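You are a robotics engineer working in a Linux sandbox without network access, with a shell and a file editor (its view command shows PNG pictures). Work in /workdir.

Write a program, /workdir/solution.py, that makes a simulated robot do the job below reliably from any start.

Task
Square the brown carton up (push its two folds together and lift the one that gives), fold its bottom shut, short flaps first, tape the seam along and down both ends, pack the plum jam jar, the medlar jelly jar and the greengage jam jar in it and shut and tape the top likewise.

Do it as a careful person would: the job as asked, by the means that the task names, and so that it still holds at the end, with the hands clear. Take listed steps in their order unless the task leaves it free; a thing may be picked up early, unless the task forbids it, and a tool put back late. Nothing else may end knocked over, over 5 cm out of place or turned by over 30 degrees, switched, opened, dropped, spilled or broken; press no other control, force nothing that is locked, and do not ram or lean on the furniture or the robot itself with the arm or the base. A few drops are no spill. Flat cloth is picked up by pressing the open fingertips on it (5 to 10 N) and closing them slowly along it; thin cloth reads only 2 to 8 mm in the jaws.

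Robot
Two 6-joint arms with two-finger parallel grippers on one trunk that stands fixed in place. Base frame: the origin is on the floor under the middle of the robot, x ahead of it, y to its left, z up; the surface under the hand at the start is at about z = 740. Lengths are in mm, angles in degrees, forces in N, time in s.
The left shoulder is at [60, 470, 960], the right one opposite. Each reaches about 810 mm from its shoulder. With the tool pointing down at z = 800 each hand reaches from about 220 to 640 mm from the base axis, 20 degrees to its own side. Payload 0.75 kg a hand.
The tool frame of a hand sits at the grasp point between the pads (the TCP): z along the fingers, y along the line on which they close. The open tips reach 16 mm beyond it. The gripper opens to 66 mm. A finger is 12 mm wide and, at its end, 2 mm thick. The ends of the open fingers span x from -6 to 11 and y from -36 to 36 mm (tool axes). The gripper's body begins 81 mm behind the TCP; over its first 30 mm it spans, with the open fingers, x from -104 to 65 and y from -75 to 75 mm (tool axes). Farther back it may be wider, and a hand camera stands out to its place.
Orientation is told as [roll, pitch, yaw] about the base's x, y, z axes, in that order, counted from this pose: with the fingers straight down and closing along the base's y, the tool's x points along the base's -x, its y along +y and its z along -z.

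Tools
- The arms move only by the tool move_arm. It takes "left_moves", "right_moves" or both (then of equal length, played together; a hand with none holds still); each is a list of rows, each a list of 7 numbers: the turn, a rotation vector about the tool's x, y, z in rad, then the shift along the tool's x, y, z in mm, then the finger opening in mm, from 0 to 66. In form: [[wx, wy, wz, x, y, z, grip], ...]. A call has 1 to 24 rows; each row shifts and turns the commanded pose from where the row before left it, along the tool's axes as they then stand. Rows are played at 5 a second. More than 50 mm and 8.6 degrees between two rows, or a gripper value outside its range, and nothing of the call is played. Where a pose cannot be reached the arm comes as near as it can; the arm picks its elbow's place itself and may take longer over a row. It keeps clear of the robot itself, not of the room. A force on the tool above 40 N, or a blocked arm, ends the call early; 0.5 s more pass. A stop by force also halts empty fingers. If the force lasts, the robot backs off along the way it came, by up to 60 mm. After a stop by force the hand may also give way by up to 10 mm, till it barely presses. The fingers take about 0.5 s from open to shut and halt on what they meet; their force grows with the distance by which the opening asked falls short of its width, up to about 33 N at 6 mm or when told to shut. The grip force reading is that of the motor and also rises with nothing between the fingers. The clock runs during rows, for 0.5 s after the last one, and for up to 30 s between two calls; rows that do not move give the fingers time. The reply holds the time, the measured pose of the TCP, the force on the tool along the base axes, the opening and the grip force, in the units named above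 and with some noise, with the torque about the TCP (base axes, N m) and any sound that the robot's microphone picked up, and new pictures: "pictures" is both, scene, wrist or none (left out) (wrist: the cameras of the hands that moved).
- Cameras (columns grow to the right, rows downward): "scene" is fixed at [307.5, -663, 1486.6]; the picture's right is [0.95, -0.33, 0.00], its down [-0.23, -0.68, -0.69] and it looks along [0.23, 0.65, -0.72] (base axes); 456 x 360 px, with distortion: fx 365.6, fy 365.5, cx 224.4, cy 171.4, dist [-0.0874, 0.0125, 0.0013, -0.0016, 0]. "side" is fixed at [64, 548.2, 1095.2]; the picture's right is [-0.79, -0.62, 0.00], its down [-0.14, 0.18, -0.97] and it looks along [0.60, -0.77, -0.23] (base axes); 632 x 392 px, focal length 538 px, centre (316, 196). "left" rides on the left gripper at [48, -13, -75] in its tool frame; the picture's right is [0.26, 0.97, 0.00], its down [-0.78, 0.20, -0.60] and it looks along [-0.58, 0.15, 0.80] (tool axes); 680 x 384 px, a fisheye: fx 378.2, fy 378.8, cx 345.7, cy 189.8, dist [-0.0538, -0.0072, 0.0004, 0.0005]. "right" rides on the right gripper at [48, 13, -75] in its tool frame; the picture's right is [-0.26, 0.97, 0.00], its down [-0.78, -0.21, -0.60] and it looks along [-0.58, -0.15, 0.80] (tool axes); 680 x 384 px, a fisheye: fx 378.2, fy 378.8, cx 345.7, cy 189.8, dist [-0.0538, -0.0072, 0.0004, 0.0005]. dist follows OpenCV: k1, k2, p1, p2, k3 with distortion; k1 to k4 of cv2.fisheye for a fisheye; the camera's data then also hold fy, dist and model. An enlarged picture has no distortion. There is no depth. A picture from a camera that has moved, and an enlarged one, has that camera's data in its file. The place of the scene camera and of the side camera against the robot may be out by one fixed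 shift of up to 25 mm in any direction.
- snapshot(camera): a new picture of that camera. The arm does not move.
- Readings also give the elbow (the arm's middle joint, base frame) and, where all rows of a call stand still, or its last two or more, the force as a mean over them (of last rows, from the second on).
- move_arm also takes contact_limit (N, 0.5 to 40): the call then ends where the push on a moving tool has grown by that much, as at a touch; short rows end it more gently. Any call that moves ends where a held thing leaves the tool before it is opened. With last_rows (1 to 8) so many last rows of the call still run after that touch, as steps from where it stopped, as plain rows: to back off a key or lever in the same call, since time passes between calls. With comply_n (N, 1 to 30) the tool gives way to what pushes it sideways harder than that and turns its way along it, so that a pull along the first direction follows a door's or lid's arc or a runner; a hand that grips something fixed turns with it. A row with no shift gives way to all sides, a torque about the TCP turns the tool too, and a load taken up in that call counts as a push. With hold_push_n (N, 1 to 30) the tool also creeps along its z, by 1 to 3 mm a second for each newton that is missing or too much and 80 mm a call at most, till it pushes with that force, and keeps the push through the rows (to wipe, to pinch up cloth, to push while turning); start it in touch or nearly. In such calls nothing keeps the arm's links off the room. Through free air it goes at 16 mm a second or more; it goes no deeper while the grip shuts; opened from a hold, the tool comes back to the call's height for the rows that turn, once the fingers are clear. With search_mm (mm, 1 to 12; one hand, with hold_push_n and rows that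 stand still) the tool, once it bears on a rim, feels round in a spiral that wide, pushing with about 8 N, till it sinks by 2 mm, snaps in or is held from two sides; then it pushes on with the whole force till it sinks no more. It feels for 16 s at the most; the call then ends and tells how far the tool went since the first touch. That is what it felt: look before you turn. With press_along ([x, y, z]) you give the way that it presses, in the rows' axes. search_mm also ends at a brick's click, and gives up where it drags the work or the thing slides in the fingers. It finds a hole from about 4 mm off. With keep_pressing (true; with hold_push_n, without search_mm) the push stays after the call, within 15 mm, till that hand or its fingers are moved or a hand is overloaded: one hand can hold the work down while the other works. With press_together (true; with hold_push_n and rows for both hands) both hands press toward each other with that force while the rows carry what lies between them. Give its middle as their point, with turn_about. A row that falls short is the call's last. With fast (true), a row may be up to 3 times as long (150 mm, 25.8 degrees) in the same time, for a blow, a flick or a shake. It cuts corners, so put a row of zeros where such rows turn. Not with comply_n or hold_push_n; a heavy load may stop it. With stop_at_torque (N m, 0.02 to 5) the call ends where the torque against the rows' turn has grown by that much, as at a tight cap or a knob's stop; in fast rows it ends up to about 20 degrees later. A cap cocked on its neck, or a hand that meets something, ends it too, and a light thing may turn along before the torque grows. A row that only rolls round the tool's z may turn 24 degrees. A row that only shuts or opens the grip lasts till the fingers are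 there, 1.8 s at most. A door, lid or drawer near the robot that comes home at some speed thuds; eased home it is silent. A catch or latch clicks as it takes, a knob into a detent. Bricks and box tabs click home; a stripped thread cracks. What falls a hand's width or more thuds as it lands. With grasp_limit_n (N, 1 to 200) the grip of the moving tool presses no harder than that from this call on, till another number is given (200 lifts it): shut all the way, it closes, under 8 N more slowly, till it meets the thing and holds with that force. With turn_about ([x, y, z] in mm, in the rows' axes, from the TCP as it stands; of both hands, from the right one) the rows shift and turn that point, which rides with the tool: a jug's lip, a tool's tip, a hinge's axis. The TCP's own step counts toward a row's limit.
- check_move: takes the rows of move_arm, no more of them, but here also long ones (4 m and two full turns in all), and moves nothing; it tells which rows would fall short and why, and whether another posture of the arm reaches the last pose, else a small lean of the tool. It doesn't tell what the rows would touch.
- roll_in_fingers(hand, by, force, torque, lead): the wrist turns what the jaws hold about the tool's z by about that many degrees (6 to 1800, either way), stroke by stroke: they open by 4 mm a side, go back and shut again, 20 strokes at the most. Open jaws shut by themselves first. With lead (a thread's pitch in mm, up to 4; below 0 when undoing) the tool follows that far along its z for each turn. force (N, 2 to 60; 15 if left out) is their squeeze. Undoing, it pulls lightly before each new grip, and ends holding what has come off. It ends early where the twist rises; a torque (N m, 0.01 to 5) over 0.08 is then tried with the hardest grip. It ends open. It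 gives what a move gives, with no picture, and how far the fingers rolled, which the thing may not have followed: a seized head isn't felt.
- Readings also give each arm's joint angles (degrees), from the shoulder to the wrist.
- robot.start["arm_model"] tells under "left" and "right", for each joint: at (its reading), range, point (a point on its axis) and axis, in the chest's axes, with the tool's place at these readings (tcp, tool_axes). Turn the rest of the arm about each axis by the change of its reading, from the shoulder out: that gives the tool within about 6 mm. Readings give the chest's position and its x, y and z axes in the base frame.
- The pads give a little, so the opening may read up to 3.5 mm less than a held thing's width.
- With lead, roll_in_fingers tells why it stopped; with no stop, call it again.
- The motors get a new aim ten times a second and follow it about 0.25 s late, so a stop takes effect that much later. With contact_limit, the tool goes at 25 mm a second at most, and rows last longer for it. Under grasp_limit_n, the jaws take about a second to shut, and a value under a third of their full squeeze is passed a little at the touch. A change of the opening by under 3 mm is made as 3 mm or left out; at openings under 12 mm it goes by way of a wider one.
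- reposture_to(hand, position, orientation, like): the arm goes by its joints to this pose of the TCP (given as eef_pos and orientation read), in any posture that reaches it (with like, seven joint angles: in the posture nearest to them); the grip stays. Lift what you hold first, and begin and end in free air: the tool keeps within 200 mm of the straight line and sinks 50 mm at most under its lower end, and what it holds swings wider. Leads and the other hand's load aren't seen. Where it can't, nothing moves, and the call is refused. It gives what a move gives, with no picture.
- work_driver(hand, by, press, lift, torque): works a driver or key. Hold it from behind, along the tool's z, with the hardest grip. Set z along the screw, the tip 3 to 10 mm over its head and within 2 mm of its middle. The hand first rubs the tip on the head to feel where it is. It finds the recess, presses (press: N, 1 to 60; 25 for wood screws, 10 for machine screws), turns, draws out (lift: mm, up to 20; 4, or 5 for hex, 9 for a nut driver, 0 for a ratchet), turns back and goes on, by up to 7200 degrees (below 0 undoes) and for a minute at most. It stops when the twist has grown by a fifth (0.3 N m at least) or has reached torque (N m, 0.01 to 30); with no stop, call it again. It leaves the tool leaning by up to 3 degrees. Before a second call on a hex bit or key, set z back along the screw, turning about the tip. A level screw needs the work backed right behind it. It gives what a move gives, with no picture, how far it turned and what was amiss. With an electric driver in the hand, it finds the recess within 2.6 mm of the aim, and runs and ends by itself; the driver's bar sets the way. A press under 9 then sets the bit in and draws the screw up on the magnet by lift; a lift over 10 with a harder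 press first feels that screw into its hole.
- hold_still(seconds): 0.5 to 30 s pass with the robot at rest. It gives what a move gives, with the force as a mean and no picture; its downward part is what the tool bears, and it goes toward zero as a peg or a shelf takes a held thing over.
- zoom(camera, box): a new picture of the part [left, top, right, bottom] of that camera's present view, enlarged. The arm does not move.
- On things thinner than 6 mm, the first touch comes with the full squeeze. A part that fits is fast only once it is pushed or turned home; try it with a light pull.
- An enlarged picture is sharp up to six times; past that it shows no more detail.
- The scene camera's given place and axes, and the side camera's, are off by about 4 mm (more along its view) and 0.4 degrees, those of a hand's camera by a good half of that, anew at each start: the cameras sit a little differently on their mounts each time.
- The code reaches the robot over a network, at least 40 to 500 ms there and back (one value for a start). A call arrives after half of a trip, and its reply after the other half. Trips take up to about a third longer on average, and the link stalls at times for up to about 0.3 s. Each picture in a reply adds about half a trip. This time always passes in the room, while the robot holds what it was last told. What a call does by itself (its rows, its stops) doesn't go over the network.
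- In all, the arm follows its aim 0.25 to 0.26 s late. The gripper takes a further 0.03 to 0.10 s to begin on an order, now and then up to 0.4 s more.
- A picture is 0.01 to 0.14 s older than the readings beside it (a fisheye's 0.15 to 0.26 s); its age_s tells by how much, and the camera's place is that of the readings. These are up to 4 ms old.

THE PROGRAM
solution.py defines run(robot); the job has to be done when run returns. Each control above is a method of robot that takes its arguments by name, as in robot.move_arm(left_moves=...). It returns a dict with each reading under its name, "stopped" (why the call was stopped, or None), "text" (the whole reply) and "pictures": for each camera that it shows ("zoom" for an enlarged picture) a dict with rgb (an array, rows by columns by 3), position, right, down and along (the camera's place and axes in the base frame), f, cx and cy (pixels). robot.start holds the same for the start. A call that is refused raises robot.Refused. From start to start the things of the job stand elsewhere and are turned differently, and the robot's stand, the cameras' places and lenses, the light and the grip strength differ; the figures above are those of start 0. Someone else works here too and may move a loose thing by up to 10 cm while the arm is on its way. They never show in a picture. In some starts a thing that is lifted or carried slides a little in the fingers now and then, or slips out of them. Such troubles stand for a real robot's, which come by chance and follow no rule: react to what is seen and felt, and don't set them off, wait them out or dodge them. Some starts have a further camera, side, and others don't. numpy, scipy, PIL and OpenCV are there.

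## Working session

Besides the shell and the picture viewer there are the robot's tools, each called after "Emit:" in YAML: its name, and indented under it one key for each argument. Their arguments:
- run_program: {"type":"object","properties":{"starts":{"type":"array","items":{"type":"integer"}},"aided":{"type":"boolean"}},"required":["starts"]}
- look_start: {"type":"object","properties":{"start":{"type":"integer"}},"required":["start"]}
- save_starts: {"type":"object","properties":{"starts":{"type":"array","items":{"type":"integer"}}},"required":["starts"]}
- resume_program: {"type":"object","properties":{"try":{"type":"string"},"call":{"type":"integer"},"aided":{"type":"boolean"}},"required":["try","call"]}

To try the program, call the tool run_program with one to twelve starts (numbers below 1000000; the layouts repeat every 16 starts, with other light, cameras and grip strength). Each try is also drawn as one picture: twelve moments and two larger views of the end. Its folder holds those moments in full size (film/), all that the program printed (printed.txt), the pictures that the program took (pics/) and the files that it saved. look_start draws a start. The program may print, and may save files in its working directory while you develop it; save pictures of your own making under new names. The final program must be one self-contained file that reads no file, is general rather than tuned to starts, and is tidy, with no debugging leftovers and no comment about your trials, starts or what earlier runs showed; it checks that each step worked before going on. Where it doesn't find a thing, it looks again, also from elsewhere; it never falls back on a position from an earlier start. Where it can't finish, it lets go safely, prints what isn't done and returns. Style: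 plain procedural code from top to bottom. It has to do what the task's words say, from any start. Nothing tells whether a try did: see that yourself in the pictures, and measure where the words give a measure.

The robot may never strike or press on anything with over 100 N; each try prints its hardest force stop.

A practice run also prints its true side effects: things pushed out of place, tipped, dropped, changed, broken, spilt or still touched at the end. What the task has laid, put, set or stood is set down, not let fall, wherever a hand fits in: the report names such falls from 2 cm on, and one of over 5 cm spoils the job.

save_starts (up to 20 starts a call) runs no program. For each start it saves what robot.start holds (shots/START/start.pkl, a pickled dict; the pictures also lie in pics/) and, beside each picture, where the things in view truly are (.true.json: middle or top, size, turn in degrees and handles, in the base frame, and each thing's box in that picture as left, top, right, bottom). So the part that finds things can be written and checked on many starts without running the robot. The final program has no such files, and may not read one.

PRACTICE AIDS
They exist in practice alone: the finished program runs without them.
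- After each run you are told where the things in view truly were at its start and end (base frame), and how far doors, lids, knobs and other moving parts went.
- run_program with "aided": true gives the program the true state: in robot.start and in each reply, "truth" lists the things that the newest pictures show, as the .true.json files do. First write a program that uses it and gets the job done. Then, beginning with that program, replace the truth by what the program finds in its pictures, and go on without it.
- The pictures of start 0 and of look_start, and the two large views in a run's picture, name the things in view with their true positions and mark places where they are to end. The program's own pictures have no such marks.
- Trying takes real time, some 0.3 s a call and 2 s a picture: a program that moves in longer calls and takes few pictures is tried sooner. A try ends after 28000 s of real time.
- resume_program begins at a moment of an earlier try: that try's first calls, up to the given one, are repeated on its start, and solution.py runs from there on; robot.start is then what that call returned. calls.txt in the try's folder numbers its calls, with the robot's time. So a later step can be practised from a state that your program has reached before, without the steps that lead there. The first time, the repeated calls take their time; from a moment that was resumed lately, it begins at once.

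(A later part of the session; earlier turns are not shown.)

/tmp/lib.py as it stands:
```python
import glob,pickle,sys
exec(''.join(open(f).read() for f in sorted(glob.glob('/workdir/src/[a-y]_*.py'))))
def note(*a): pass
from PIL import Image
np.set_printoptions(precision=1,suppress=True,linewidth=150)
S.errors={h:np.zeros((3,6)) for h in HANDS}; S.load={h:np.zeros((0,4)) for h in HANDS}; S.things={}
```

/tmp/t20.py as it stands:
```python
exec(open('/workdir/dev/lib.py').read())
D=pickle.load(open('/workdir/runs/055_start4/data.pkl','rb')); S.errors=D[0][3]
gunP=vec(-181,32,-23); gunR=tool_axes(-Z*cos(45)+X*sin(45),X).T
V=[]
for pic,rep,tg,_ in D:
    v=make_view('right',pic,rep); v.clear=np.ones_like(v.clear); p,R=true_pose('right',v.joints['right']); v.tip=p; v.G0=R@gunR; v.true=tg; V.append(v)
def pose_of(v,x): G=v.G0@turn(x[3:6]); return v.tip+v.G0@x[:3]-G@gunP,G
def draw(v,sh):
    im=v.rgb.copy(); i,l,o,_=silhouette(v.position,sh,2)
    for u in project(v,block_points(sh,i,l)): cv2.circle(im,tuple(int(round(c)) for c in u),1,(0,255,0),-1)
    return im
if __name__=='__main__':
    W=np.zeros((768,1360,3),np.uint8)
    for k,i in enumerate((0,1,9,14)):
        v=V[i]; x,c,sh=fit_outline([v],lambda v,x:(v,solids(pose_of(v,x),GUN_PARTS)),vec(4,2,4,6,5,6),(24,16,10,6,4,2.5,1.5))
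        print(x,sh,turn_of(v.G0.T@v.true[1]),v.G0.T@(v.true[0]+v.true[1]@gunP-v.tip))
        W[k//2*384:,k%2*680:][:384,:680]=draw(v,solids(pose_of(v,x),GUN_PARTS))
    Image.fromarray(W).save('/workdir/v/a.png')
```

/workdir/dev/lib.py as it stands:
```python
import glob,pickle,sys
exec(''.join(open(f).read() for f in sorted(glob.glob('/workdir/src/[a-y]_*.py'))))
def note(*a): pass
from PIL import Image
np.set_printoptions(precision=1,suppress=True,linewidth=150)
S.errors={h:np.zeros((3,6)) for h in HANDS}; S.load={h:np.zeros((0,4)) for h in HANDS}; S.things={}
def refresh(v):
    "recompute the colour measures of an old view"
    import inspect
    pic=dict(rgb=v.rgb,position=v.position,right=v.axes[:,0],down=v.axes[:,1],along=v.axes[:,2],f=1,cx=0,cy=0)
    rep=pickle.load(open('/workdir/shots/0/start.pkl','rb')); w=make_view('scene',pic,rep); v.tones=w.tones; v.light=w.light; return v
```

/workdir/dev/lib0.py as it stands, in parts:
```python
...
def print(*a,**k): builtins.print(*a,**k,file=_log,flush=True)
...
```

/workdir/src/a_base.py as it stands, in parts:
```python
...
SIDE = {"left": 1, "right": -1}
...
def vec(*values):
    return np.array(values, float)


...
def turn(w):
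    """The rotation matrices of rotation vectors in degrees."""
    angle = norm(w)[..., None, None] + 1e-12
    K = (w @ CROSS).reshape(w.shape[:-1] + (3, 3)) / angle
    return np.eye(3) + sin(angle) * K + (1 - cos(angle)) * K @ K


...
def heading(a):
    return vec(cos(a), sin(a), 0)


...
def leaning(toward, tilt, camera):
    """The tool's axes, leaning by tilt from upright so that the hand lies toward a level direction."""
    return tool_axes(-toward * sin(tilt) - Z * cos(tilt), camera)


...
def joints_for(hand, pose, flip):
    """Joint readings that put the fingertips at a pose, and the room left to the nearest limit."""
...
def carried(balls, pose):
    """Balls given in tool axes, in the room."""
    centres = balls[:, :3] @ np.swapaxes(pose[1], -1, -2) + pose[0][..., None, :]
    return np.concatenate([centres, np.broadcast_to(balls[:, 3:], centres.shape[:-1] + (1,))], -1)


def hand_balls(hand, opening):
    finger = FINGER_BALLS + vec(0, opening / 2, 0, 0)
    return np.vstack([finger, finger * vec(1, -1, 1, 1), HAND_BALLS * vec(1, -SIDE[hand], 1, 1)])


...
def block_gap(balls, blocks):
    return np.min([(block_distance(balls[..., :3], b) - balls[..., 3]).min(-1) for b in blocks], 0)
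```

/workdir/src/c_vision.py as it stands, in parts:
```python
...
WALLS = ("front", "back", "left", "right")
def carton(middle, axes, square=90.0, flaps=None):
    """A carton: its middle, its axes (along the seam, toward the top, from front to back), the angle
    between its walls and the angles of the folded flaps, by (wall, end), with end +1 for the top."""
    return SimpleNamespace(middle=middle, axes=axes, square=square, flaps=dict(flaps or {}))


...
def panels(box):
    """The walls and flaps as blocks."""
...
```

```bash
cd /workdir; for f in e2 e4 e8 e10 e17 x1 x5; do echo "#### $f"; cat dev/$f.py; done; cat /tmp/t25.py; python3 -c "
import json
for t in json.load(open('shots/4/pics/000_scene.true.json')): print(t)" 2>/dev/null | cut -c1-420 | head -30; ls shots/4 shots/4/pics
```

```text
#### e2
def run(robot):
    init(robot)
    drag_flat((340,-70),-90)
    FL,eL,eT,yaw=flat_truth(); CR=FL+200*eL
    def Rt(s,t): return frame(s*eL*np.sin(np.radians(t))-Z*np.cos(np.radians(t)),s*eT)
    RL=Rt(1,51); RR=Rt(-1,41)
    RL=RL@Rz(90) if ik('left',FL+20*Z,RL@Rz(90))[1]>ik('left',FL+20*Z,RL@Rz(-90))[1] else RL@Rz(-90)
    pl=FL-14*eL; pr=CR+168*eL
    path([{'left':tip('left',pl+120*Z,RL,0),'right':tip('right',pr+80*Z,RR,50)}])
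    path([{'left':tip('left',pl+25*Z,RL),'right':tip('right',pr+25*Z,RR)}],step=10)
    down('left'); down('right'); go('left',S.cmd['left'][0]-3*Z); rep('left'); rep('right')
    go('right',S.cmd['right'][0]-55*eL-1*Z,step=4)
    path([{'right':(S.cmd['right'][0]-20*eL+20*Z,),'left':(S.cmd['left'][0]+6*eL,)}],step=4); o1('touch')
    go('right',S.cmd['right'][0]+30*Z,step=3); o1('lift')
    pl=pose(S.r,'left'); FL=pl[0]+pl[1]@TIP; FL[2]=740; CR=FL+200*eL; print(FL)
    prev=15
    for a in (25,40,60,80,90,100):
        mv=[]
        for b in np.arange(prev+5,a+1,5):
            f=CR+140*(eL*np.cos(np.radians(b))+Z*np.sin(np.radians(b)))-(8+25*max(0,1-b/50))*eL+14*Z-14*Z*min(1,b/80)
            mv.append({'right':tip('right',f,RR)})
        path(mv,step=6); prev=a; o1('a%d'%a)
    go('right',S.cmd['right'][0]+40*eL,step=5); o1('rel')
    go('right',S.cmd['right'][0]+50*eL-15*Z,step=5); o1('rel')
    note(robot.hold_still(seconds=10)); o1('rel10')
#### e4
def run(robot):
    init(robot)
    C,R,al=state('s',('scene','side'))
    eL=unit(R[:,0]*A(1,1,0)); FR=C+R@(walls(al)['front'][0]+A(100,0,0)); FR[2]=743
    t=tippos('right'); v=t-FR; rad=np.hypot(v@eL,v[2]); b0=np.degrees(np.arctan2(v[2],v@eL)); off=v-eL*(v@eL)-Z*v[2]
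    print(rad,b0)
    RR=S.cmd['right'][1]
    def arc(b,r): return FR+off+r*(eL*np.cos(np.radians(b))+Z*np.sin(np.radians(b)))
    path([{'right':tip('right',arc(b0+b,rad-b*.3),RR)} for b in(5,10,15)],step=6); state('b15')
    go('left',S.cmd['left'][0]-30*eL+6*Z,step=5); state('l30')
    go('left',S.cmd['left'][0]-60*eL+120*Z,step=15); state('lfar')
    for b in (25,35,45):
        path([{'right':tip('right',arc(b0+c,rad-6),RR)} for c in(b-5,b)],step=6); state('b%d'%b)
    path([{'right':tip('right',arc(b0+c,rad-3),RR)} for c in range(40,-30,-5)],step=8); state('back')
    go('right',S.cmd['right'][0]+60*eL,step=8); state('rel')
#### e8
def run(robot):
    init(robot)
    C,R,al=state('s',('scene','side'))
    eL,eT=unit(R[:,0]*A(1,1,0)),unit(R[:,1]*A(1,1,0))
    go('left',A(300,330,1050)); go('right',S.cmd['right'][0]+120*Z)
    c=robot.start['pictures']['side'] if 'side' in robot.start.get('pictures',{}) else None
    for i,yaw in enumerate((0,90)):
        G=A(330,-170,1010); d=(G-c['position']); a=np.degrees(np.arctan2(d[1],d[0]))
        zt=unit(-Z+unit(d)*unit(d)[2]); Rg=frame(zt,Rz(a-90+yaw)[:,0])
        m,sg=branch('right',[(G,Rg)]); repost('right',G,Rg,sg,66 if yaw==0 else 10); go('right'); zoom_at('side',G+90*Z,170,'grip%d'%i)
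    P=C+101.75*eL-92*eT+5*Z; z=unit(eT*np.cos(np.radians(42))-Z*np.sin(np.radians(42)))
    best=[]; C1=A(370,-20,858)
    def way(a): return C+(C1-C)*a/90*A(1,1,0)+Z*(15+a*.5+35*np.sin(np.radians(2*a))),rot(-eL,a)
    for s in(-1,):
        R1=frame(z,s*eL); ps=[(P-120*z,R1),(P,R1)]+[(way(a)[0]+way(a)[1]@(P-C),way(a)[1]@R1) for a in range(0,91,10)]
        best.append(branch('right',ps)+(s,))
    print(best); m,sg,s=max(best); R1=frame(z,s*eL)
    repost('right',P-120*z+40*Z,R1,sg,30); go('right',P-60*z,step=15); rep('right'); snap('right','r0')
    go('right',P,step=10); go('right',g=0); go('right'); rep('right'); state('grip',('scene',))
    for a0 in(0,30,60):
        path([{'right':(way(a)[0]+way(a)[1]@(P-C),way(a)[1]@R1)} for a in range(a0,a0+31,5)],step=10); state('a%d'%(a0+30),('scene','side'))
    go('right',S.cmd['right'][0]+40*Z,step=10); state('air',('scene','side'))
    go('right',S.cmd['right'][0]-55*Z,step=5); state('down',('scene','side'))
    rep('right')
#### e10
def run(robot):
    init(robot)
    p,R=S.cmd['right']; go('right',p-4*Z,g=30); go('right'); go('right',p-R[:,2]*45+20*Z,step=15)
    C,R,al=state('s',('scene','side'))
    H={h:hinge(C,R,al,h,'bottom') for h in('left','right')}; sn={}
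    def P(h,a,t=38,off=0,rad=52,s=None):
        Rt=tilted(H[h][2],t)@Rz(90*(s or sn[h]))
        return tip(h,onflap(H[h],a,rad,off)-Rt[:,0]*8,Rt,0,A(0,0,16))
    for h in H:
        sg,i=best_of(h,[[(P(h,0,off=40,s=s)[0]+100*Z,P(h,0,s=s)[1]),P(h,0,s=s),P(h,135,s=s)] for s in(1,-1)]); sn[h]=(1,-1)[i]
        p=P(h,0,off=40); repost(h,p[0]+100*Z,p[1],sg,0)
    path([{h:P(h,0,off=25) for h in H}]); path([{h:P(h,a,off=-4) for h in H} for a in range(0,91,10)],step=6); state('f90')
    path([{h:P(h,a,30,off=-4,rad=46) for h in H} for a in(100,110,120)],step=5); state('f120')
    path([{h:P(h,a,26,off=-4,rad=44) for h in H} for a in(130,140)],step=5); state('f140')
    note(robot.hold_still(seconds=20)); state('held')
    path([{h:P(h,a,30,rad=44) for h in H} for a in range(120,19,-20)],step=8); state('rel')
    path([{h:(S.cmd[h][0]+H[h][2]*100+80*Z,) for h in H}])
    note(robot.hold_still(seconds=10)); C,R,al=state('wait',('scene','side'))
#### e17
def run(robot):
    init(robot); LOG=[]; rng=np.random.default_rng(2); pickle.dump(S.r,open('start.pkl','wb'))
    def mv(qs,rate=4):
        q0={h:ikb(h,*S.cmd[h],1)[0] for h in qs}; n=int(max(np.abs(qs[h]-q0[h]).max() for h in qs)/rate)+1
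        path([{h:fk(h,q0[h]+(qs[h]-q0[h])*(i+1)/n)+(66,) for h in qs} for i in range(n)],step=49,turn=8.4)
        for h in qs: LOG.append((h,q0[h],qs[h],pose(S.r,h),np.array(S.r[h+'_ft_force']),n))
    for k,(x,y,z,r,p) in enumerate([(300,130,1060,0,12),(330,330,1040,0,15)]):
        mv({h:ikb(h,A(x,-SG[h]*y,z),rpy(SG[h]*r,p,0),1)[0] for h in SH}); robot.hold_still(seconds=.5)
        for c in('left','right'): snap(c,'s_%s_%d'%(c,k))
    home={h:A(25,-15,80,0,95,25) for h in SH}; mv(home); snap('scene','s_scene')
    t=S.truth['brown carton']; C=A(*t['centre'][:2],750)+70*Rz(t['yaw'])[:,0]
    for h in SH:
        cam,al_=CAM[h]; b=unit(np.cross(al_,[1,0,0])); T=np.column_stack([al_,b,np.cross(al_,b)]); Q=[]
        for az in range(0,360,30):
          for el in(45,60,80):
            for ro in range(0,360,30):
                d=-Rz(az)@Ry(-el)@A(1,0,0); b2=unit(np.cross(d,Z)); Rt=rot(d,ro)@np.column_stack([d,b2,np.cross(d,b2)])@T.T
                p=C-d*380-Rt@cam; q,m=ikb(h,p,Rt,1)
                if m<12 or q[4]<25 or abs(q[3])>110: continue
                Sp=spheres(h,q,66)
                if (Sp[:,2]-Sp[:,3]).min()>900 and Sp[:,0].max()<470 and Sp[:,0].min()>60 and (p-Rt[:,2]*0+Rt@cam)[0]>200 and (-SG[h]*Sp[:,1]).min()>-170: Q.append(q)
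        Q=np.array(Q); w=A(2,2,2,1.5,1.5,.6); sel=[int(np.argmin(np.abs(Q-home[h]).sum(1)))]
        while len(sel)<8: sel.append(int(np.argmax(np.min([np.linalg.norm((Q-Q[i])*w,axis=1) for i in sel],0))))
        print(h,len(Q)); cur=home[h]
        for n in range(8):
            i=min(sel,key=lambda i:np.abs(Q[i]-cur).max()); sel.remove(i); cur=Q[i]; mv({h:cur},6); snap(h,'c_%s_%02d'%(h,n))
        mv({h:home[h]},6)
    if C[1]>-100:
      for i in range(16):
        while True:
            q=rng.uniform([0,-25,50,-100,25,-120],[35,40,130,100,110,120]); ok=True
            for t in np.linspace(0,1,8):
                Sp=spheres('left',ikb('left',*S.cmd['left'],1)[0]*(1-t)+q*t,66); ok&=(Sp[:,2]-Sp[:,3]).min()>870 and Sp[:,1].min()>130 and Sp[:,0].max()<560 and Sp[:,0].min()>40
            if ok: break
        mv({h:q for h in SH})
        for s in(3,1): q=q+rng.uniform(-s,s,6); mv({h:q for h in SH})
        if i%4==0:
            note(robot.hold_still(seconds=2))
            for h in SH: LOG.append((h,q,q,pose(S.r,h),np.array(S.r[h+'_ft_force']),0))
      t0=S.r['time_s']; repost_=robot.reposture_to(hand='left',position=list(S.r['left_eef_pos']),orientation=list(S.r['left_orientation']),like=list(S.r['left_joint angles'])); print(repost_['time_s']-t0,repost_['text'][:400],S.r['left_eef_pos'])
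    pickle.dump(LOG,open('servo.pkl','wb'))
#### x1
def experiment():
    S.errors={'left':np.array([.4,-.4,-.1,-1.8,2.5,2.7,.1,-.8,-1,0,0,0,-.9,4.5,-.1,0,0,-.1]).reshape(3,6),'right':np.array([.8,-.3,0,-3,2.1,-2.6,-.1,.8,-1.3,0,0,.1,1.7,-.5,-1.9,0,.1,0]).reshape(3,6)}
    S.things={'leaflet':[(vec(720,-150,872),np.eye(3),vec(96,215,133))],'gun':[(vec(439,-441,769),turn(Z*10),vec(154,63,29))]}
    b=truth('s',('scene','side')) or carton(vec(380,-20,859),turn(X*-90),90,{('left',-1):79,('right',-1):79})
    note({k:v['centre'] for k,v in D.T.items() if 'carton' not in k or 'leaf' in k})
    put_carton(b)
    for h in HANDS:
        face(h,b.middle+Z*40,SIDE[h]*100,55,330); note(h,S.aim[h],S.joints[h]-S.aim[h],lag(h)); settle(h); note(lag(h))
    V=[look(h) for h in HANDS]; keep('V',(V,b))
    b,sh=fit_carton(V,b,8,{k:5 for k in b.flaps if k[1]<0}); note(sh,*show(b)); put_carton(b)
    checkpoint('yawed')
#### x5
GUN_BALLS=np.array([(-104+a,59+b,0,40) for a in(-20,20) for b in(-20,20)]+[(0,5,12,20),(0,5,-14,20),(-35,20,0,28),(-150,0,-20,14)]+[(u,32,-3,19) for u in(-180,-215,-250,-280)],float)
GRIP=vec(-188,32,-24)
def gun_truth():
    if D.fake: return
    t=D.T.get('red tape gun')
    if not t: return
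    p,R=where('right'); c=R.T@(np.array(t['centre'])-p); h=R.T@(np.array(t['handles'][0])-p); A=S.gunR; c=A.T@c+GRIP; h=A.T@h+GRIP
    note('   gun c',c-vec(-138.5,50.5,-3),'h',h-vec(-232,33.5,-3),'rot',wrap(azimuth(c-h)-azimuth(vec(93.4,17,0))),'droop',np.degrees(np.arcsin((c-h)[2]/95)))
def gpose(p,G): return p+G@GRIP,G@S.gunR.T
def at(s,h,e,side=0):
    b=S.box; a=unit(level(b.axes[:,0])); a=a*np.sign(a[0]); u=a*cos(e)-Z*sin(e); w=np.cross(a,Z); G=np.column_stack([u,np.cross(w,u),w])
    return gpose(b.middle+a*s+Z*(49.75+h)+w*side,G)
def tr(tag,cams=('side',)): truth(tag,cams); gun_truth()
def experiment():
    global GRIP
    b=S.box; G=turn(Z*10); O=vec(439-6,-441+2,772)+G@vec(138.5,-50.5,0); S.gun=(O,G); GRIP=vec(-181,32,-27)
    S.gunR=tool_axes(-Z,X).T
    P=gpose(O,G); i,q=posture('right',[[moved(P,Z*90),P]],44,but=['gun'])
    travel('right',q,44); note(lag('right')); glide({'right':moved(P,Z*55)}); settle('right'); glide({'right':P},speed=10); settle('right'); grip('right',0); tr('grip',('scene','right'))
    del S.things['gun']
    for z in(40,100,160,220):
        glide({'right':moved(P,Z*z)},speed=8); tr('lift',('scene',))
    for t in(25,50):
        glide({'right':(P[0]+Z*220,turn(G[:,1]*-t)@P[1])},spin=4); tr('tilt',('side','right')); zoom_at('side',P[0]+Z*230,170,'z')
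    glide({'right':(P[0]+Z*220,turn(G[:,0]*45)@turn(G[:,1]*-50)@P[1])},{'right':(P[0]+Z*220,turn(G[:,0]*90)@turn(G[:,1]*-50)@P[1])},spin=4); tr('pry',('side','right'));zoom_at('side',P[0]+Z*230,170,'z')
__name__='x'
exec(open('/tmp/t20.py').read())
T=[refresh(pickle.load(open('/workdir/runs/038_start4/g%d.pkl'%i,'rb'))) for i in range(5)]
G=turn(Z*10); O=vec(439-5,-441+1.5,772)+G@vec(138.5,-50.5,0)
for v in T: v.pose=(O,G); v.sp=vec(1.5,1.5,.7,.3,.3,.7)
for v in V: v.pose=v.true; v.sp=vec(1.2,1.2,1.2,.8,.8,.8)
s0=vec(-163,-291,31.3,-1.3,10.5,16.5,4, -104.7,58.2,-1,53,24, 36.2,23, 0,2,2,0,0,0); ss=vec(4,4,3,4,3,4,2, 2,2,3,2,2, 5,3, 2,2,2,1,1,1)
def parts(s,hub): return [(bar(vec((s[0]+s[1])/2,s[2],s[3]),vec((s[0]-s[1])/2,s[4],s[5]),s[6]),'red'),(drum(s[7:10],s[10],s[11]),'brown')]+[(drum(vec(s[7],s[8],s[13]),s[12],.5),'red')]*hub
def model(v,s,n):
    O,G=v.pose; c=O+G@gunP
    if hasattr(v,'tip'): n=n+s[14:]
    G2=G@turn(n[3:]); return v,solids((c+G@n[:3]-G2@gunP,G2),parts(s,not hasattr(v,'tip')))
s=s0.copy(); N=[np.zeros(6) for v in V+T]
for scale in (10,6,4,2.5,2.5,1.5,1.5):
    H=np.diag(1/ss**2); g=-H@(s-s0); back=[]; rs=[]
    for v,n in zip(V+T,N):
        ev,ac,sl,rim=edge_evidence(v,lambda x:model(v,s,x),n,scale)
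        # slopes for shape: move of the silhouette by support function
        sh=model(v,s,n)[1]; i,l,o,_=silhouette(v.position,sh); P=block_points(sh,i,l); ow=block_points(sh,i,l+o)-P
        nrm=project(v,P+ow*.1)-project(v,P); k=norm(nrm)/.1
        def support(sh): W=[b[0]+b[2]@b[1].T for b in sh]; return np.array([(W[a]@w).max() for a,w in zip(i,ow)])
        s1=support(sh); J=np.stack([(support(model(v,s+.1*e,n)[1])-s1)/.1*k for e in np.eye(len(s))],1)
        lk=ev*np.exp(-.5*(ac/scale)**2); w=lk.max(1)/(lk.max(1)+.1)/(scale**2+1)/4; r=lk@ac/(lk.sum(1)+1e-9); rs.append(np.sqrt((w*r*r).sum()/w.sum()))
        A=sl.T*w@sl+np.diag(1/v.sp**2); B=J.T*w@sl; b=sl.T*w@r-n/v.sp**2; Ai=np.linalg.inv(A)
        H+=J.T*w@J-B@Ai@B.T; g+=J.T*w@r-B@Ai@b; back.append((Ai,B,b))
    d=np.linalg.solve(H,g); s+=d
    for n,(Ai,B,b) in zip(N,back): n+=Ai@(b-B.T@d)
    print(scale,s,np.mean(rs[:-5]).round(2),np.mean(rs[-5:]).round(2))
print(np.array(N)[-5:],np.std(N[:-5],0))

GUN_PARTS=parts(s,0)
piv=vec(-189,31.3,-13)
def pose2(v,x):
    R=v.G0@gunR.T; G=R@turn(x[3:6])@gunR; return v.tip+v.G0@(piv-gunP)+R@x[:3]+v.G0@vec(0,0,2)-G@piv,G
for sp in (vec(4,2,4,5,5,8),vec(3,1,2,1.5,4,8)):
  E=[];Xs=[]
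  for v in V:
    x,c,sh=fit_outline([v],lambda v,x:(v,solids(pose2(v,x),GUN_PARTS)),sp,(24,16,10,6,4,2.5,1.5,1.5))
    O,G=pose2(v,x); E.append(np.r_[v.G0.T@(O-v.true[0]),turn_of(v.true[1].T@G),sh]); Xs.append(x)
  print(np.mean(E,0),np.std(E,0),np.array(E)[:,2],'\n',np.mean(Xs,0),np.std(Xs,0))
time_s
things
shots/4:
pics
start.pkl

shots/4/pics:
000_left.json
000_left.png
000_left.true.json
000_right.json
000_right.png
000_right.true.json
000_scene.json
000_scene.png
000_scene.true.json
000_side.json
000_side.png
000_side.true.json
```

View /workdir/start0/pics/000_scene.png

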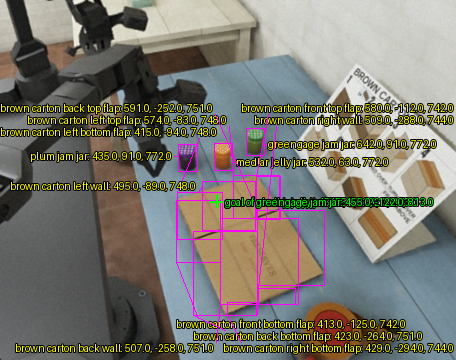

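```bash
cd /workdir; ls runs/034_start4 | head -70 | tr '\n' ' '; ls runs/034_start4/pics | head -30| tr '\n' ' '; cat dev/mont.py; python3 - <<'E'
import json
for s in range(16):
    T={}
    for c in('scene','side','left','right'):
        try:
            for t in json.load(open('/workdir/shots/%d/pics/000_%s.true.json'%(s,c)))['things']: T[t['name']]=t
        except FileNotFoundError: pass
    print(s,' '.join('%s(%d,%d%s)'%(n.split()[0][:4] if 'jar' in n else n.split()[-1][:4],*t['centre'][:2],',%d'%t['yaw'] if 'jar' not in n else '') for n,t in T.items() if not n.endswith(('wall','flap')) and 'centre' in t and 'goal' not in n))
print({n:t for n,t in T.items() if 'plum' in n or 'gun' in n or 'leaf' in n})
E
```

```text
c_left_00.pkl c_left_00.png c_left_01.pkl c_left_01.png c_left_02.pkl c_left_02.png c_left_03.pkl c_left_03.png c_left_04.pkl c_left_04.png c_left_05.pkl c_left_05.png c_left_06.pkl c_left_06.png c_left_07.pkl c_left_07.png c_right_00.pkl c_right_00.png c_right_01.pkl c_right_01.png c_right_02.pkl c_right_02.png c_right_03.pkl c_right_03.png c_right_04.pkl c_right_04.png c_right_05.pkl c_right_05.png c_right_06.pkl c_right_06.png c_right_07.pkl c_right_07.png calls.txt film film.png log.txt pics printed.txt s_left_0.pkl s_left_0.png s_left_1.pkl s_left_1.png s_right_0.pkl s_right_0.png s_right_1.pkl s_right_1.png s_scene.pkl s_scene.png servo.pkl solution.py start.pkl 000_left.json 000_left.png 000_right.json 000_right.png 000_scene.json 000_scene.png 000_side.json 000_side.png 003_left.json 003_left.png 004_right.json 004_right.png 008_left.json 008_left.png 009_right.json 009_right.png 011_scene.json 011_scene.png 013_left.json 013_left.png 016_left.json 016_left.png 018_left.json 018_left.png 021_left.json 021_left.png 024_left.json 024_left.png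 026_left.json 026_left.png import sys,glob
from PIL import Image, ImageDraw
# usage: mont.py cols scale files...
cols=int(sys.argv[1]); sc=float(sys.argv[2]); fs=sys.argv[3:]
ims=[Image.open(f).convert('RGB') for f in fs]
ims=[i.resize((int(i.width*sc),int(i.height*sc)),Image.LANCZOS) for i in ims]
w=max(i.width for i in ims); h=max(i.height for i in ims)
M=Image.new('RGB',(w*cols,h*((len(ims)+cols-1)//cols)))
for k,i in enumerate(ims):
    d=ImageDraw.Draw(i); t=fs[k].split('/')[-1][:-4]; d.rectangle([0,0,6*len(t)+4,12],fill='black'); d.text((2,0),t,fill='yellow'); M.paste(i,((k%cols)*w,(k//cols)*h))
M.save('/workdir/v/a.png')
0 cart(497,-119,-86) plum(435,91) medl(532,63) gree(642,91)
1 cart(379,-160,-85) plum(295,57) medl(396,198) gree(448,3)
2 cart(429,-66,-78) plum(284,167) medl(421,375) gree(491,258) leaf(753,-96,-97)
3 cart(455,-180,-90) plum(611,124) medl(398,19) gree(532,57)
4 cart(395,4,-79) plum(576,185) medl(343,278) gree(433,246)
5 cart(355,-180,-90) plum(555,-36) medl(570,92) gree(350,116)
6 cart(268,-156,-92) plum(379,238) medl(323,158) gree(417,37) leaf(610,-202,-86)
7 plum(353,208) medl(597,-11) gree(318,62)
8 cart(244,-193,-90) plum(376,-17) medl(478,169) gree(324,157) gun(419,-515,22) leaf(729,-209,-93)
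9 cart(405,-180,-90) plum(334,20) medl(402,155) gree(612,-48)
10 cart(400,-66,-82) plum(335,126) medl(233,108) gree(471,122)
11 plum(545,98) medl(399,36) gree(354,118)
12 cart(476,-116,-98) plum(483,85) medl(362,207) gree(559,124) gun(495,-454,33)
13 cart(359,-215,-6) plum(404,-14) medl(434,85) gree(553,38) gun(405,-503,-7) leaf(746,-266,-80)
14 cart(281,-178,-83) plum(507,77) medl(393,205) gree(342,19)
15 cart(305,-30,-90) plum(423,109) medl(442,321) gree(529,125)
{'plum jam jar': {'name': 'plum jam jar', 'centre': [423.0, 109.0, 772.0], 'size': [51.0, 51.0, 64.0], 'yaw': -175.0, 'tilt': 0, 'foot_top_z': [740.0, 804.0], 'box': [486, 50, 548, 97]}}
```

```bash
cd /workdir; python3 dev/mont.py 2 1 runs/034_start4/s_left_[01].png runs/034_start4/s_right_[01].png runs/034_start6/s_left_[01].png runs/034_start4/s_scene.png runs/034_start6/s_scene.png
```

```text
(no output)
```

View /workdir/v/a.png

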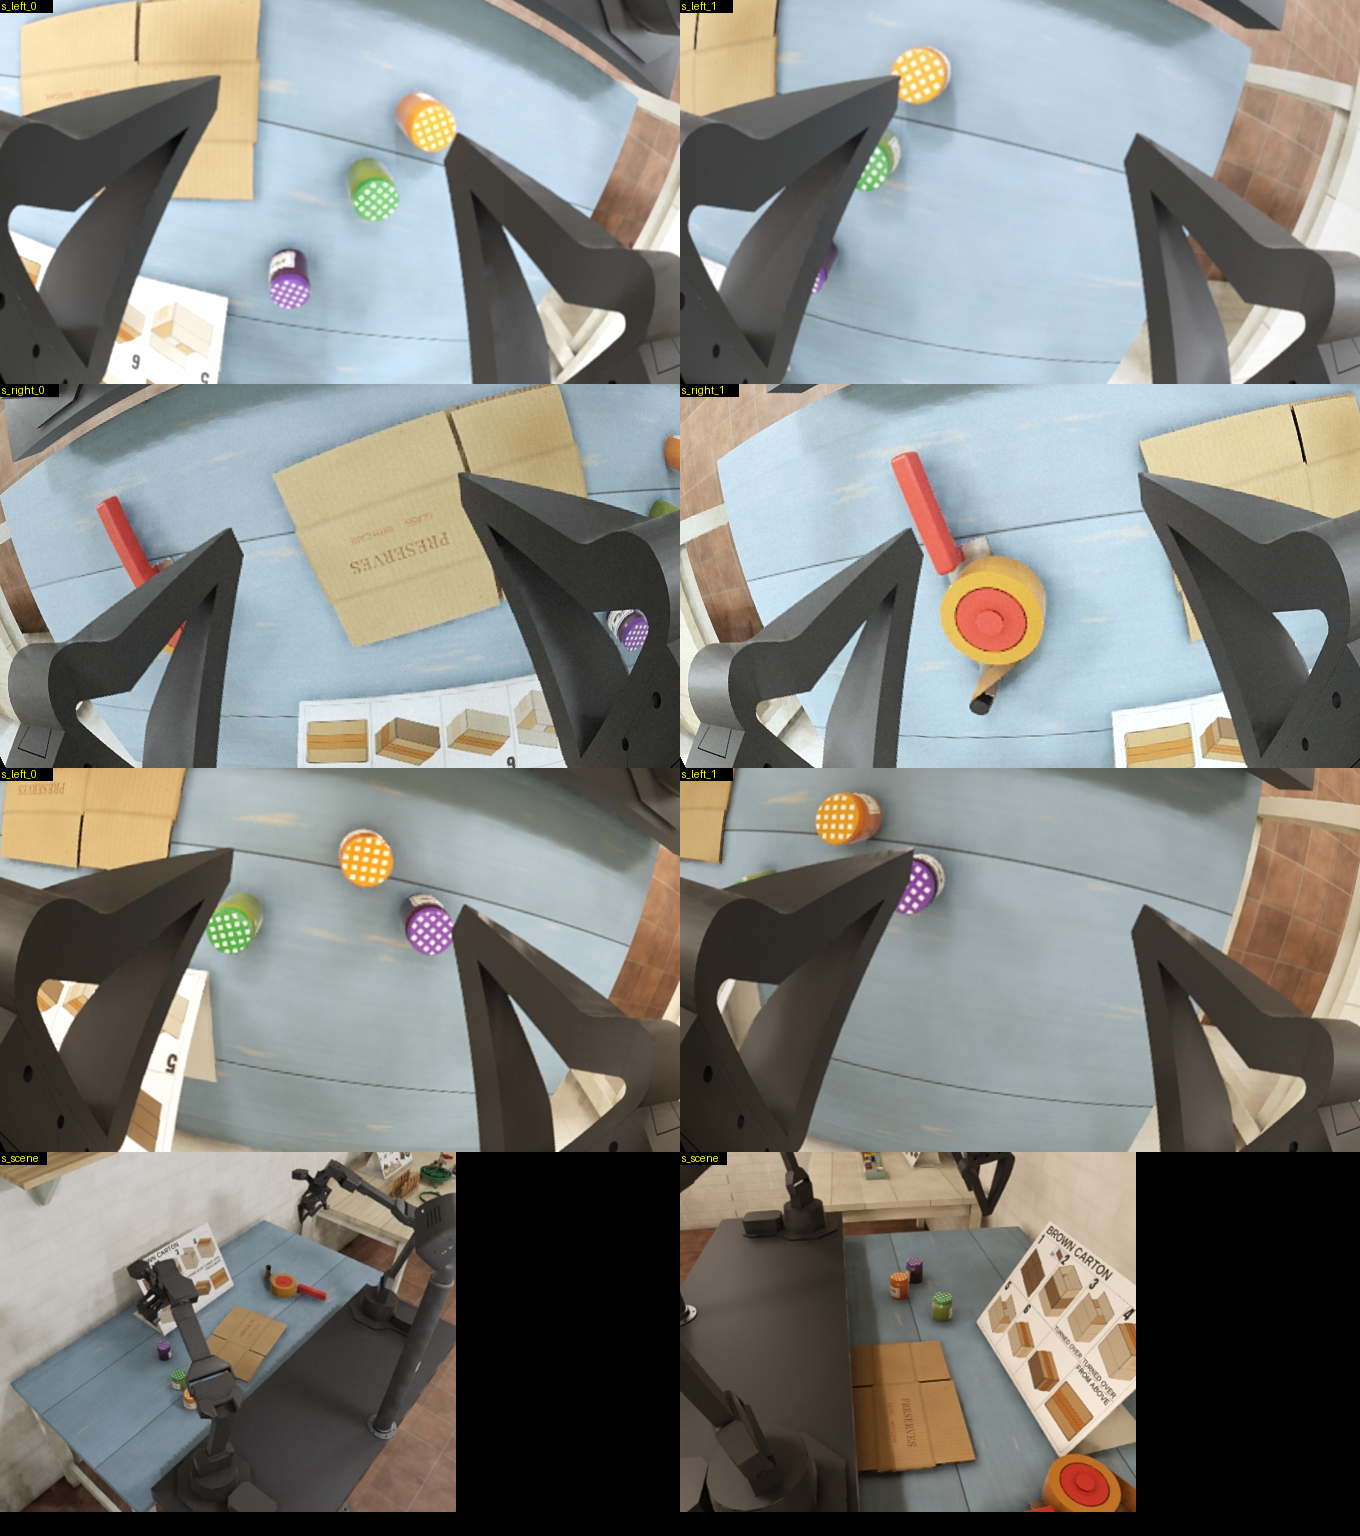

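```bash
cd /workdir; cat > /tmp/t28.py <<'E'
exec(open('/workdir/dev/lib.py').read())
ya=-22; a=heading(ya); o=np.cross(Z,a); box=carton(vec(375,-85,790),np.column_stack([a,Z,np.cross(a,Z)]),90,{(w,-1):90 for w in WALLS})
P=[p for i,p in enumerate(panels(box)) if i%3!=2]
# sharper hand model: corner points
def pts(h,op):
    L=[]
    for y in np.linspace(-77,77,16):
        for x in(-22,22):
            for z in(-88,-105,-119): L.append((x-2.5,y,z))
    for x in np.linspace(20,66,8):
        for y in(3,23):
            for z in(-84,-106): L.append((x-2.5,-SIDE[h]*y,z))
    for x in np.linspace(-65,-110,8):
        for y in(-26,26): L.append((x-2.5,y,-111))
    for x in np.linspace(-20,-65,8):
        for y in(-12,12): L.append((x-2.5,y,-110))
    B=np.c_[np.array(L),np.zeros(len(L))]
    return np.vstack([B,hand_balls(h,op)[:18]])
B=pts('left',60)
for s,w in((26,0),(30,0),(26,10),(26,-10),(26,20),(26,-20),(-20,38),(-20,-38),(-25,38),(-25,-38),(0,38),(0,-38),(28,36),(28,-36),(-28,36),(-28,-36),(40,0),(-40,0)):
    T=box.middle+a*s+o*w; T[2]=799; res=[]
    for psi in range(0,360,10):
        c=heading(ya+psi)
        for lean in(-10,0,8,15,22):
          for side in(0,8,-8):
            R=turn(c*side)@leaning(c,lean,c)
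            q,room=joints_for('left',(T,R),1); room=min(room,joints_for('left',(T+Z*175,R),1)[1])
            if room<3: continue
            g=min(block_gap(carried(B,(T+Z*z,R)),P) for z in(0,8,16,30))
            res.append((round(g,1),psi,lean,side,round(room)))
    res.sort(reverse=True); print((s,w),res[:2],[r for r in res if r[3]==0][:2])
E
python3 /tmp/t28.py | sed 's/np.float64//g'
```

```text
(26, 0) [] []
(30, 0) [] []
(26, 10) [] []
(26, -10) [] []
(26, 20) [((-11.5), 160, 22, 8, 3), ((-12.8), 120, 22, -8, 3)] []
(26, -20) [] []
(-20, 38) [((-4.7), 70, 15, -8, 8), ((-5.2), 110, 22, -8, 26)] [((-5.8), 110, 15, 0, 9), ((-7.1), 110, 22, 0, 23)]
(-20, -38) [] []
(-25, 38) [((-4.7), 70, 15, -8, 12), ((-5.2), 110, 22, -8, 27)] [((-5.8), 110, 15, 0, 14), ((-6.3), 300, -10, 0, 3)]
(-25, -38) [((-1.6), 110, 22, -8, 7), ((-4.2), 120, 22, -8, 8)] []
(0, 38) [((-5.2), 110, 22, -8, 23), ((-6.4), 120, 15, -8, 11)] [((-7.1), 110, 22, 0, 15), ((-8.1), 170, 22, 0, 21)]
(0, -38) [] []
(28, 36) [((-5.2), 110, 22, -8, 9), ((-7.2), 120, 22, -8, 12)] [((-9.1), 150, 22, 0, 6), ((-10.8), 140, 22, 0, 6)]
(28, -36) [] []
(-28, 36) [((-4.6), 90, 8, -8, 10), ((-5.1), 110, 22, 0, 24)] [((-5.1), 110, 22, 0, 24), ((-6.4), 120, 15, 0, 19)]
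(-28, -36) [((-1.4), 100, 22, -8, 7), ((-1.7), 140, 22, 8, 7)] [((-1.9), 130, 22, 0, 4), ((-6.2), 140, 22, 0, 5)]
(40, 0) [] []
(-40, 0) [((-0.6), 10, -10, -8, 3), ((-1.1), 350, -10, -8, 6)] [((-1.4), 90, 22, 0, 8), ((-1.5), 180, 22, 0, 17)]
```

```bash
cd /workdir; python3 - <<'E'
s=open('/tmp/t28.py').read()
s=s.replace("ya=-22;","ya=float(sys.argv[3]);").replace("vec(375,-85,790)","vec(float(sys.argv[1]),float(sys.argv[2]),790)")
s=s.replace("for s,w in((26,0),(30,0),(26,10),(26,-10),(26,20),(26,-20),(-20,38),(-20,-38),(-25,38),(-25,-38),(0,38),(0,-38),(28,36),(28,-36),(-28,36),(-28,-36),(40,0),(-40,0)):","for s,w in((26,0),(34,0),(-26,0),(-34,0),(-18,38),(-18,-38),(18,38),(18,-38),(25,38),(25,-38)):")
open('/tmp/t28.py','w').write(s)
E
python3 /tmp/t28.py 370 60 5| sed 's/np.float64//g'
```

```text
(26, 0) [((6.4), 120, 8, -8, 31), ((3.7), 230, 8, 8, 29)] [((3.3), 180, 22, 0, 32), ((3.3), 180, 15, 0, 30)]
(34, 0) [((4.9), 120, 8, -8, 30), ((3.7), 230, 8, 8, 28)] [((3.3), 180, 22, 0, 31), ((3.3), 180, 15, 0, 30)]
(-26, 0) [((3.7), 50, 8, 8, 27), ((3.3), 180, 0, 0, 31)] [((3.3), 180, 0, 0, 31), ((3.3), 0, 22, 0, 17)]
(-34, 0) [((3.7), 50, 8, 8, 28), ((3.3), 180, -10, 0, 28)] [((3.3), 180, -10, 0, 28), ((3.3), 0, 22, 0, 19)]
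(-18, 38) [((11.5), 290, 22, 0, 5), ((10.6), 260, 15, -8, 15)] [((11.5), 290, 22, 0, 5), ((7.9), 280, 22, 0, 9)]
(-18, -38) [((10.6), 100, 15, 8, 31), ((10.3), 90, 15, 8, 29)] [((7.5), 70, 22, 0, 31), ((6.9), 80, 22, 0, 33)]
(18, 38) [((10.6), 280, 15, 8, 11), ((10.3), 270, 15, 8, 19)] [((7.5), 250, 22, 0, 17), ((6.9), 260, 22, 0, 11)]
(18, -38) [((13.2), 100, 22, -8, 29), ((11.5), 110, 22, 0, 33)] [((11.5), 110, 22, 0, 33), ((7.9), 100, 22, 0, 32)]
(25, 38) [((9.9), 270, 15, 8, 20), ((9.2), 250, 22, 8, 25)] [((6.1), 250, 22, 0, 16), ((2.4), 240, 22, 0, 22)]
(25, -38) [((13.2), 100, 22, -8, 30), ((9.9), 90, 15, -8, 30)] [((6.1), 110, 22, 0, 33), ((2.4), 120, 22, 0, 32)]
```

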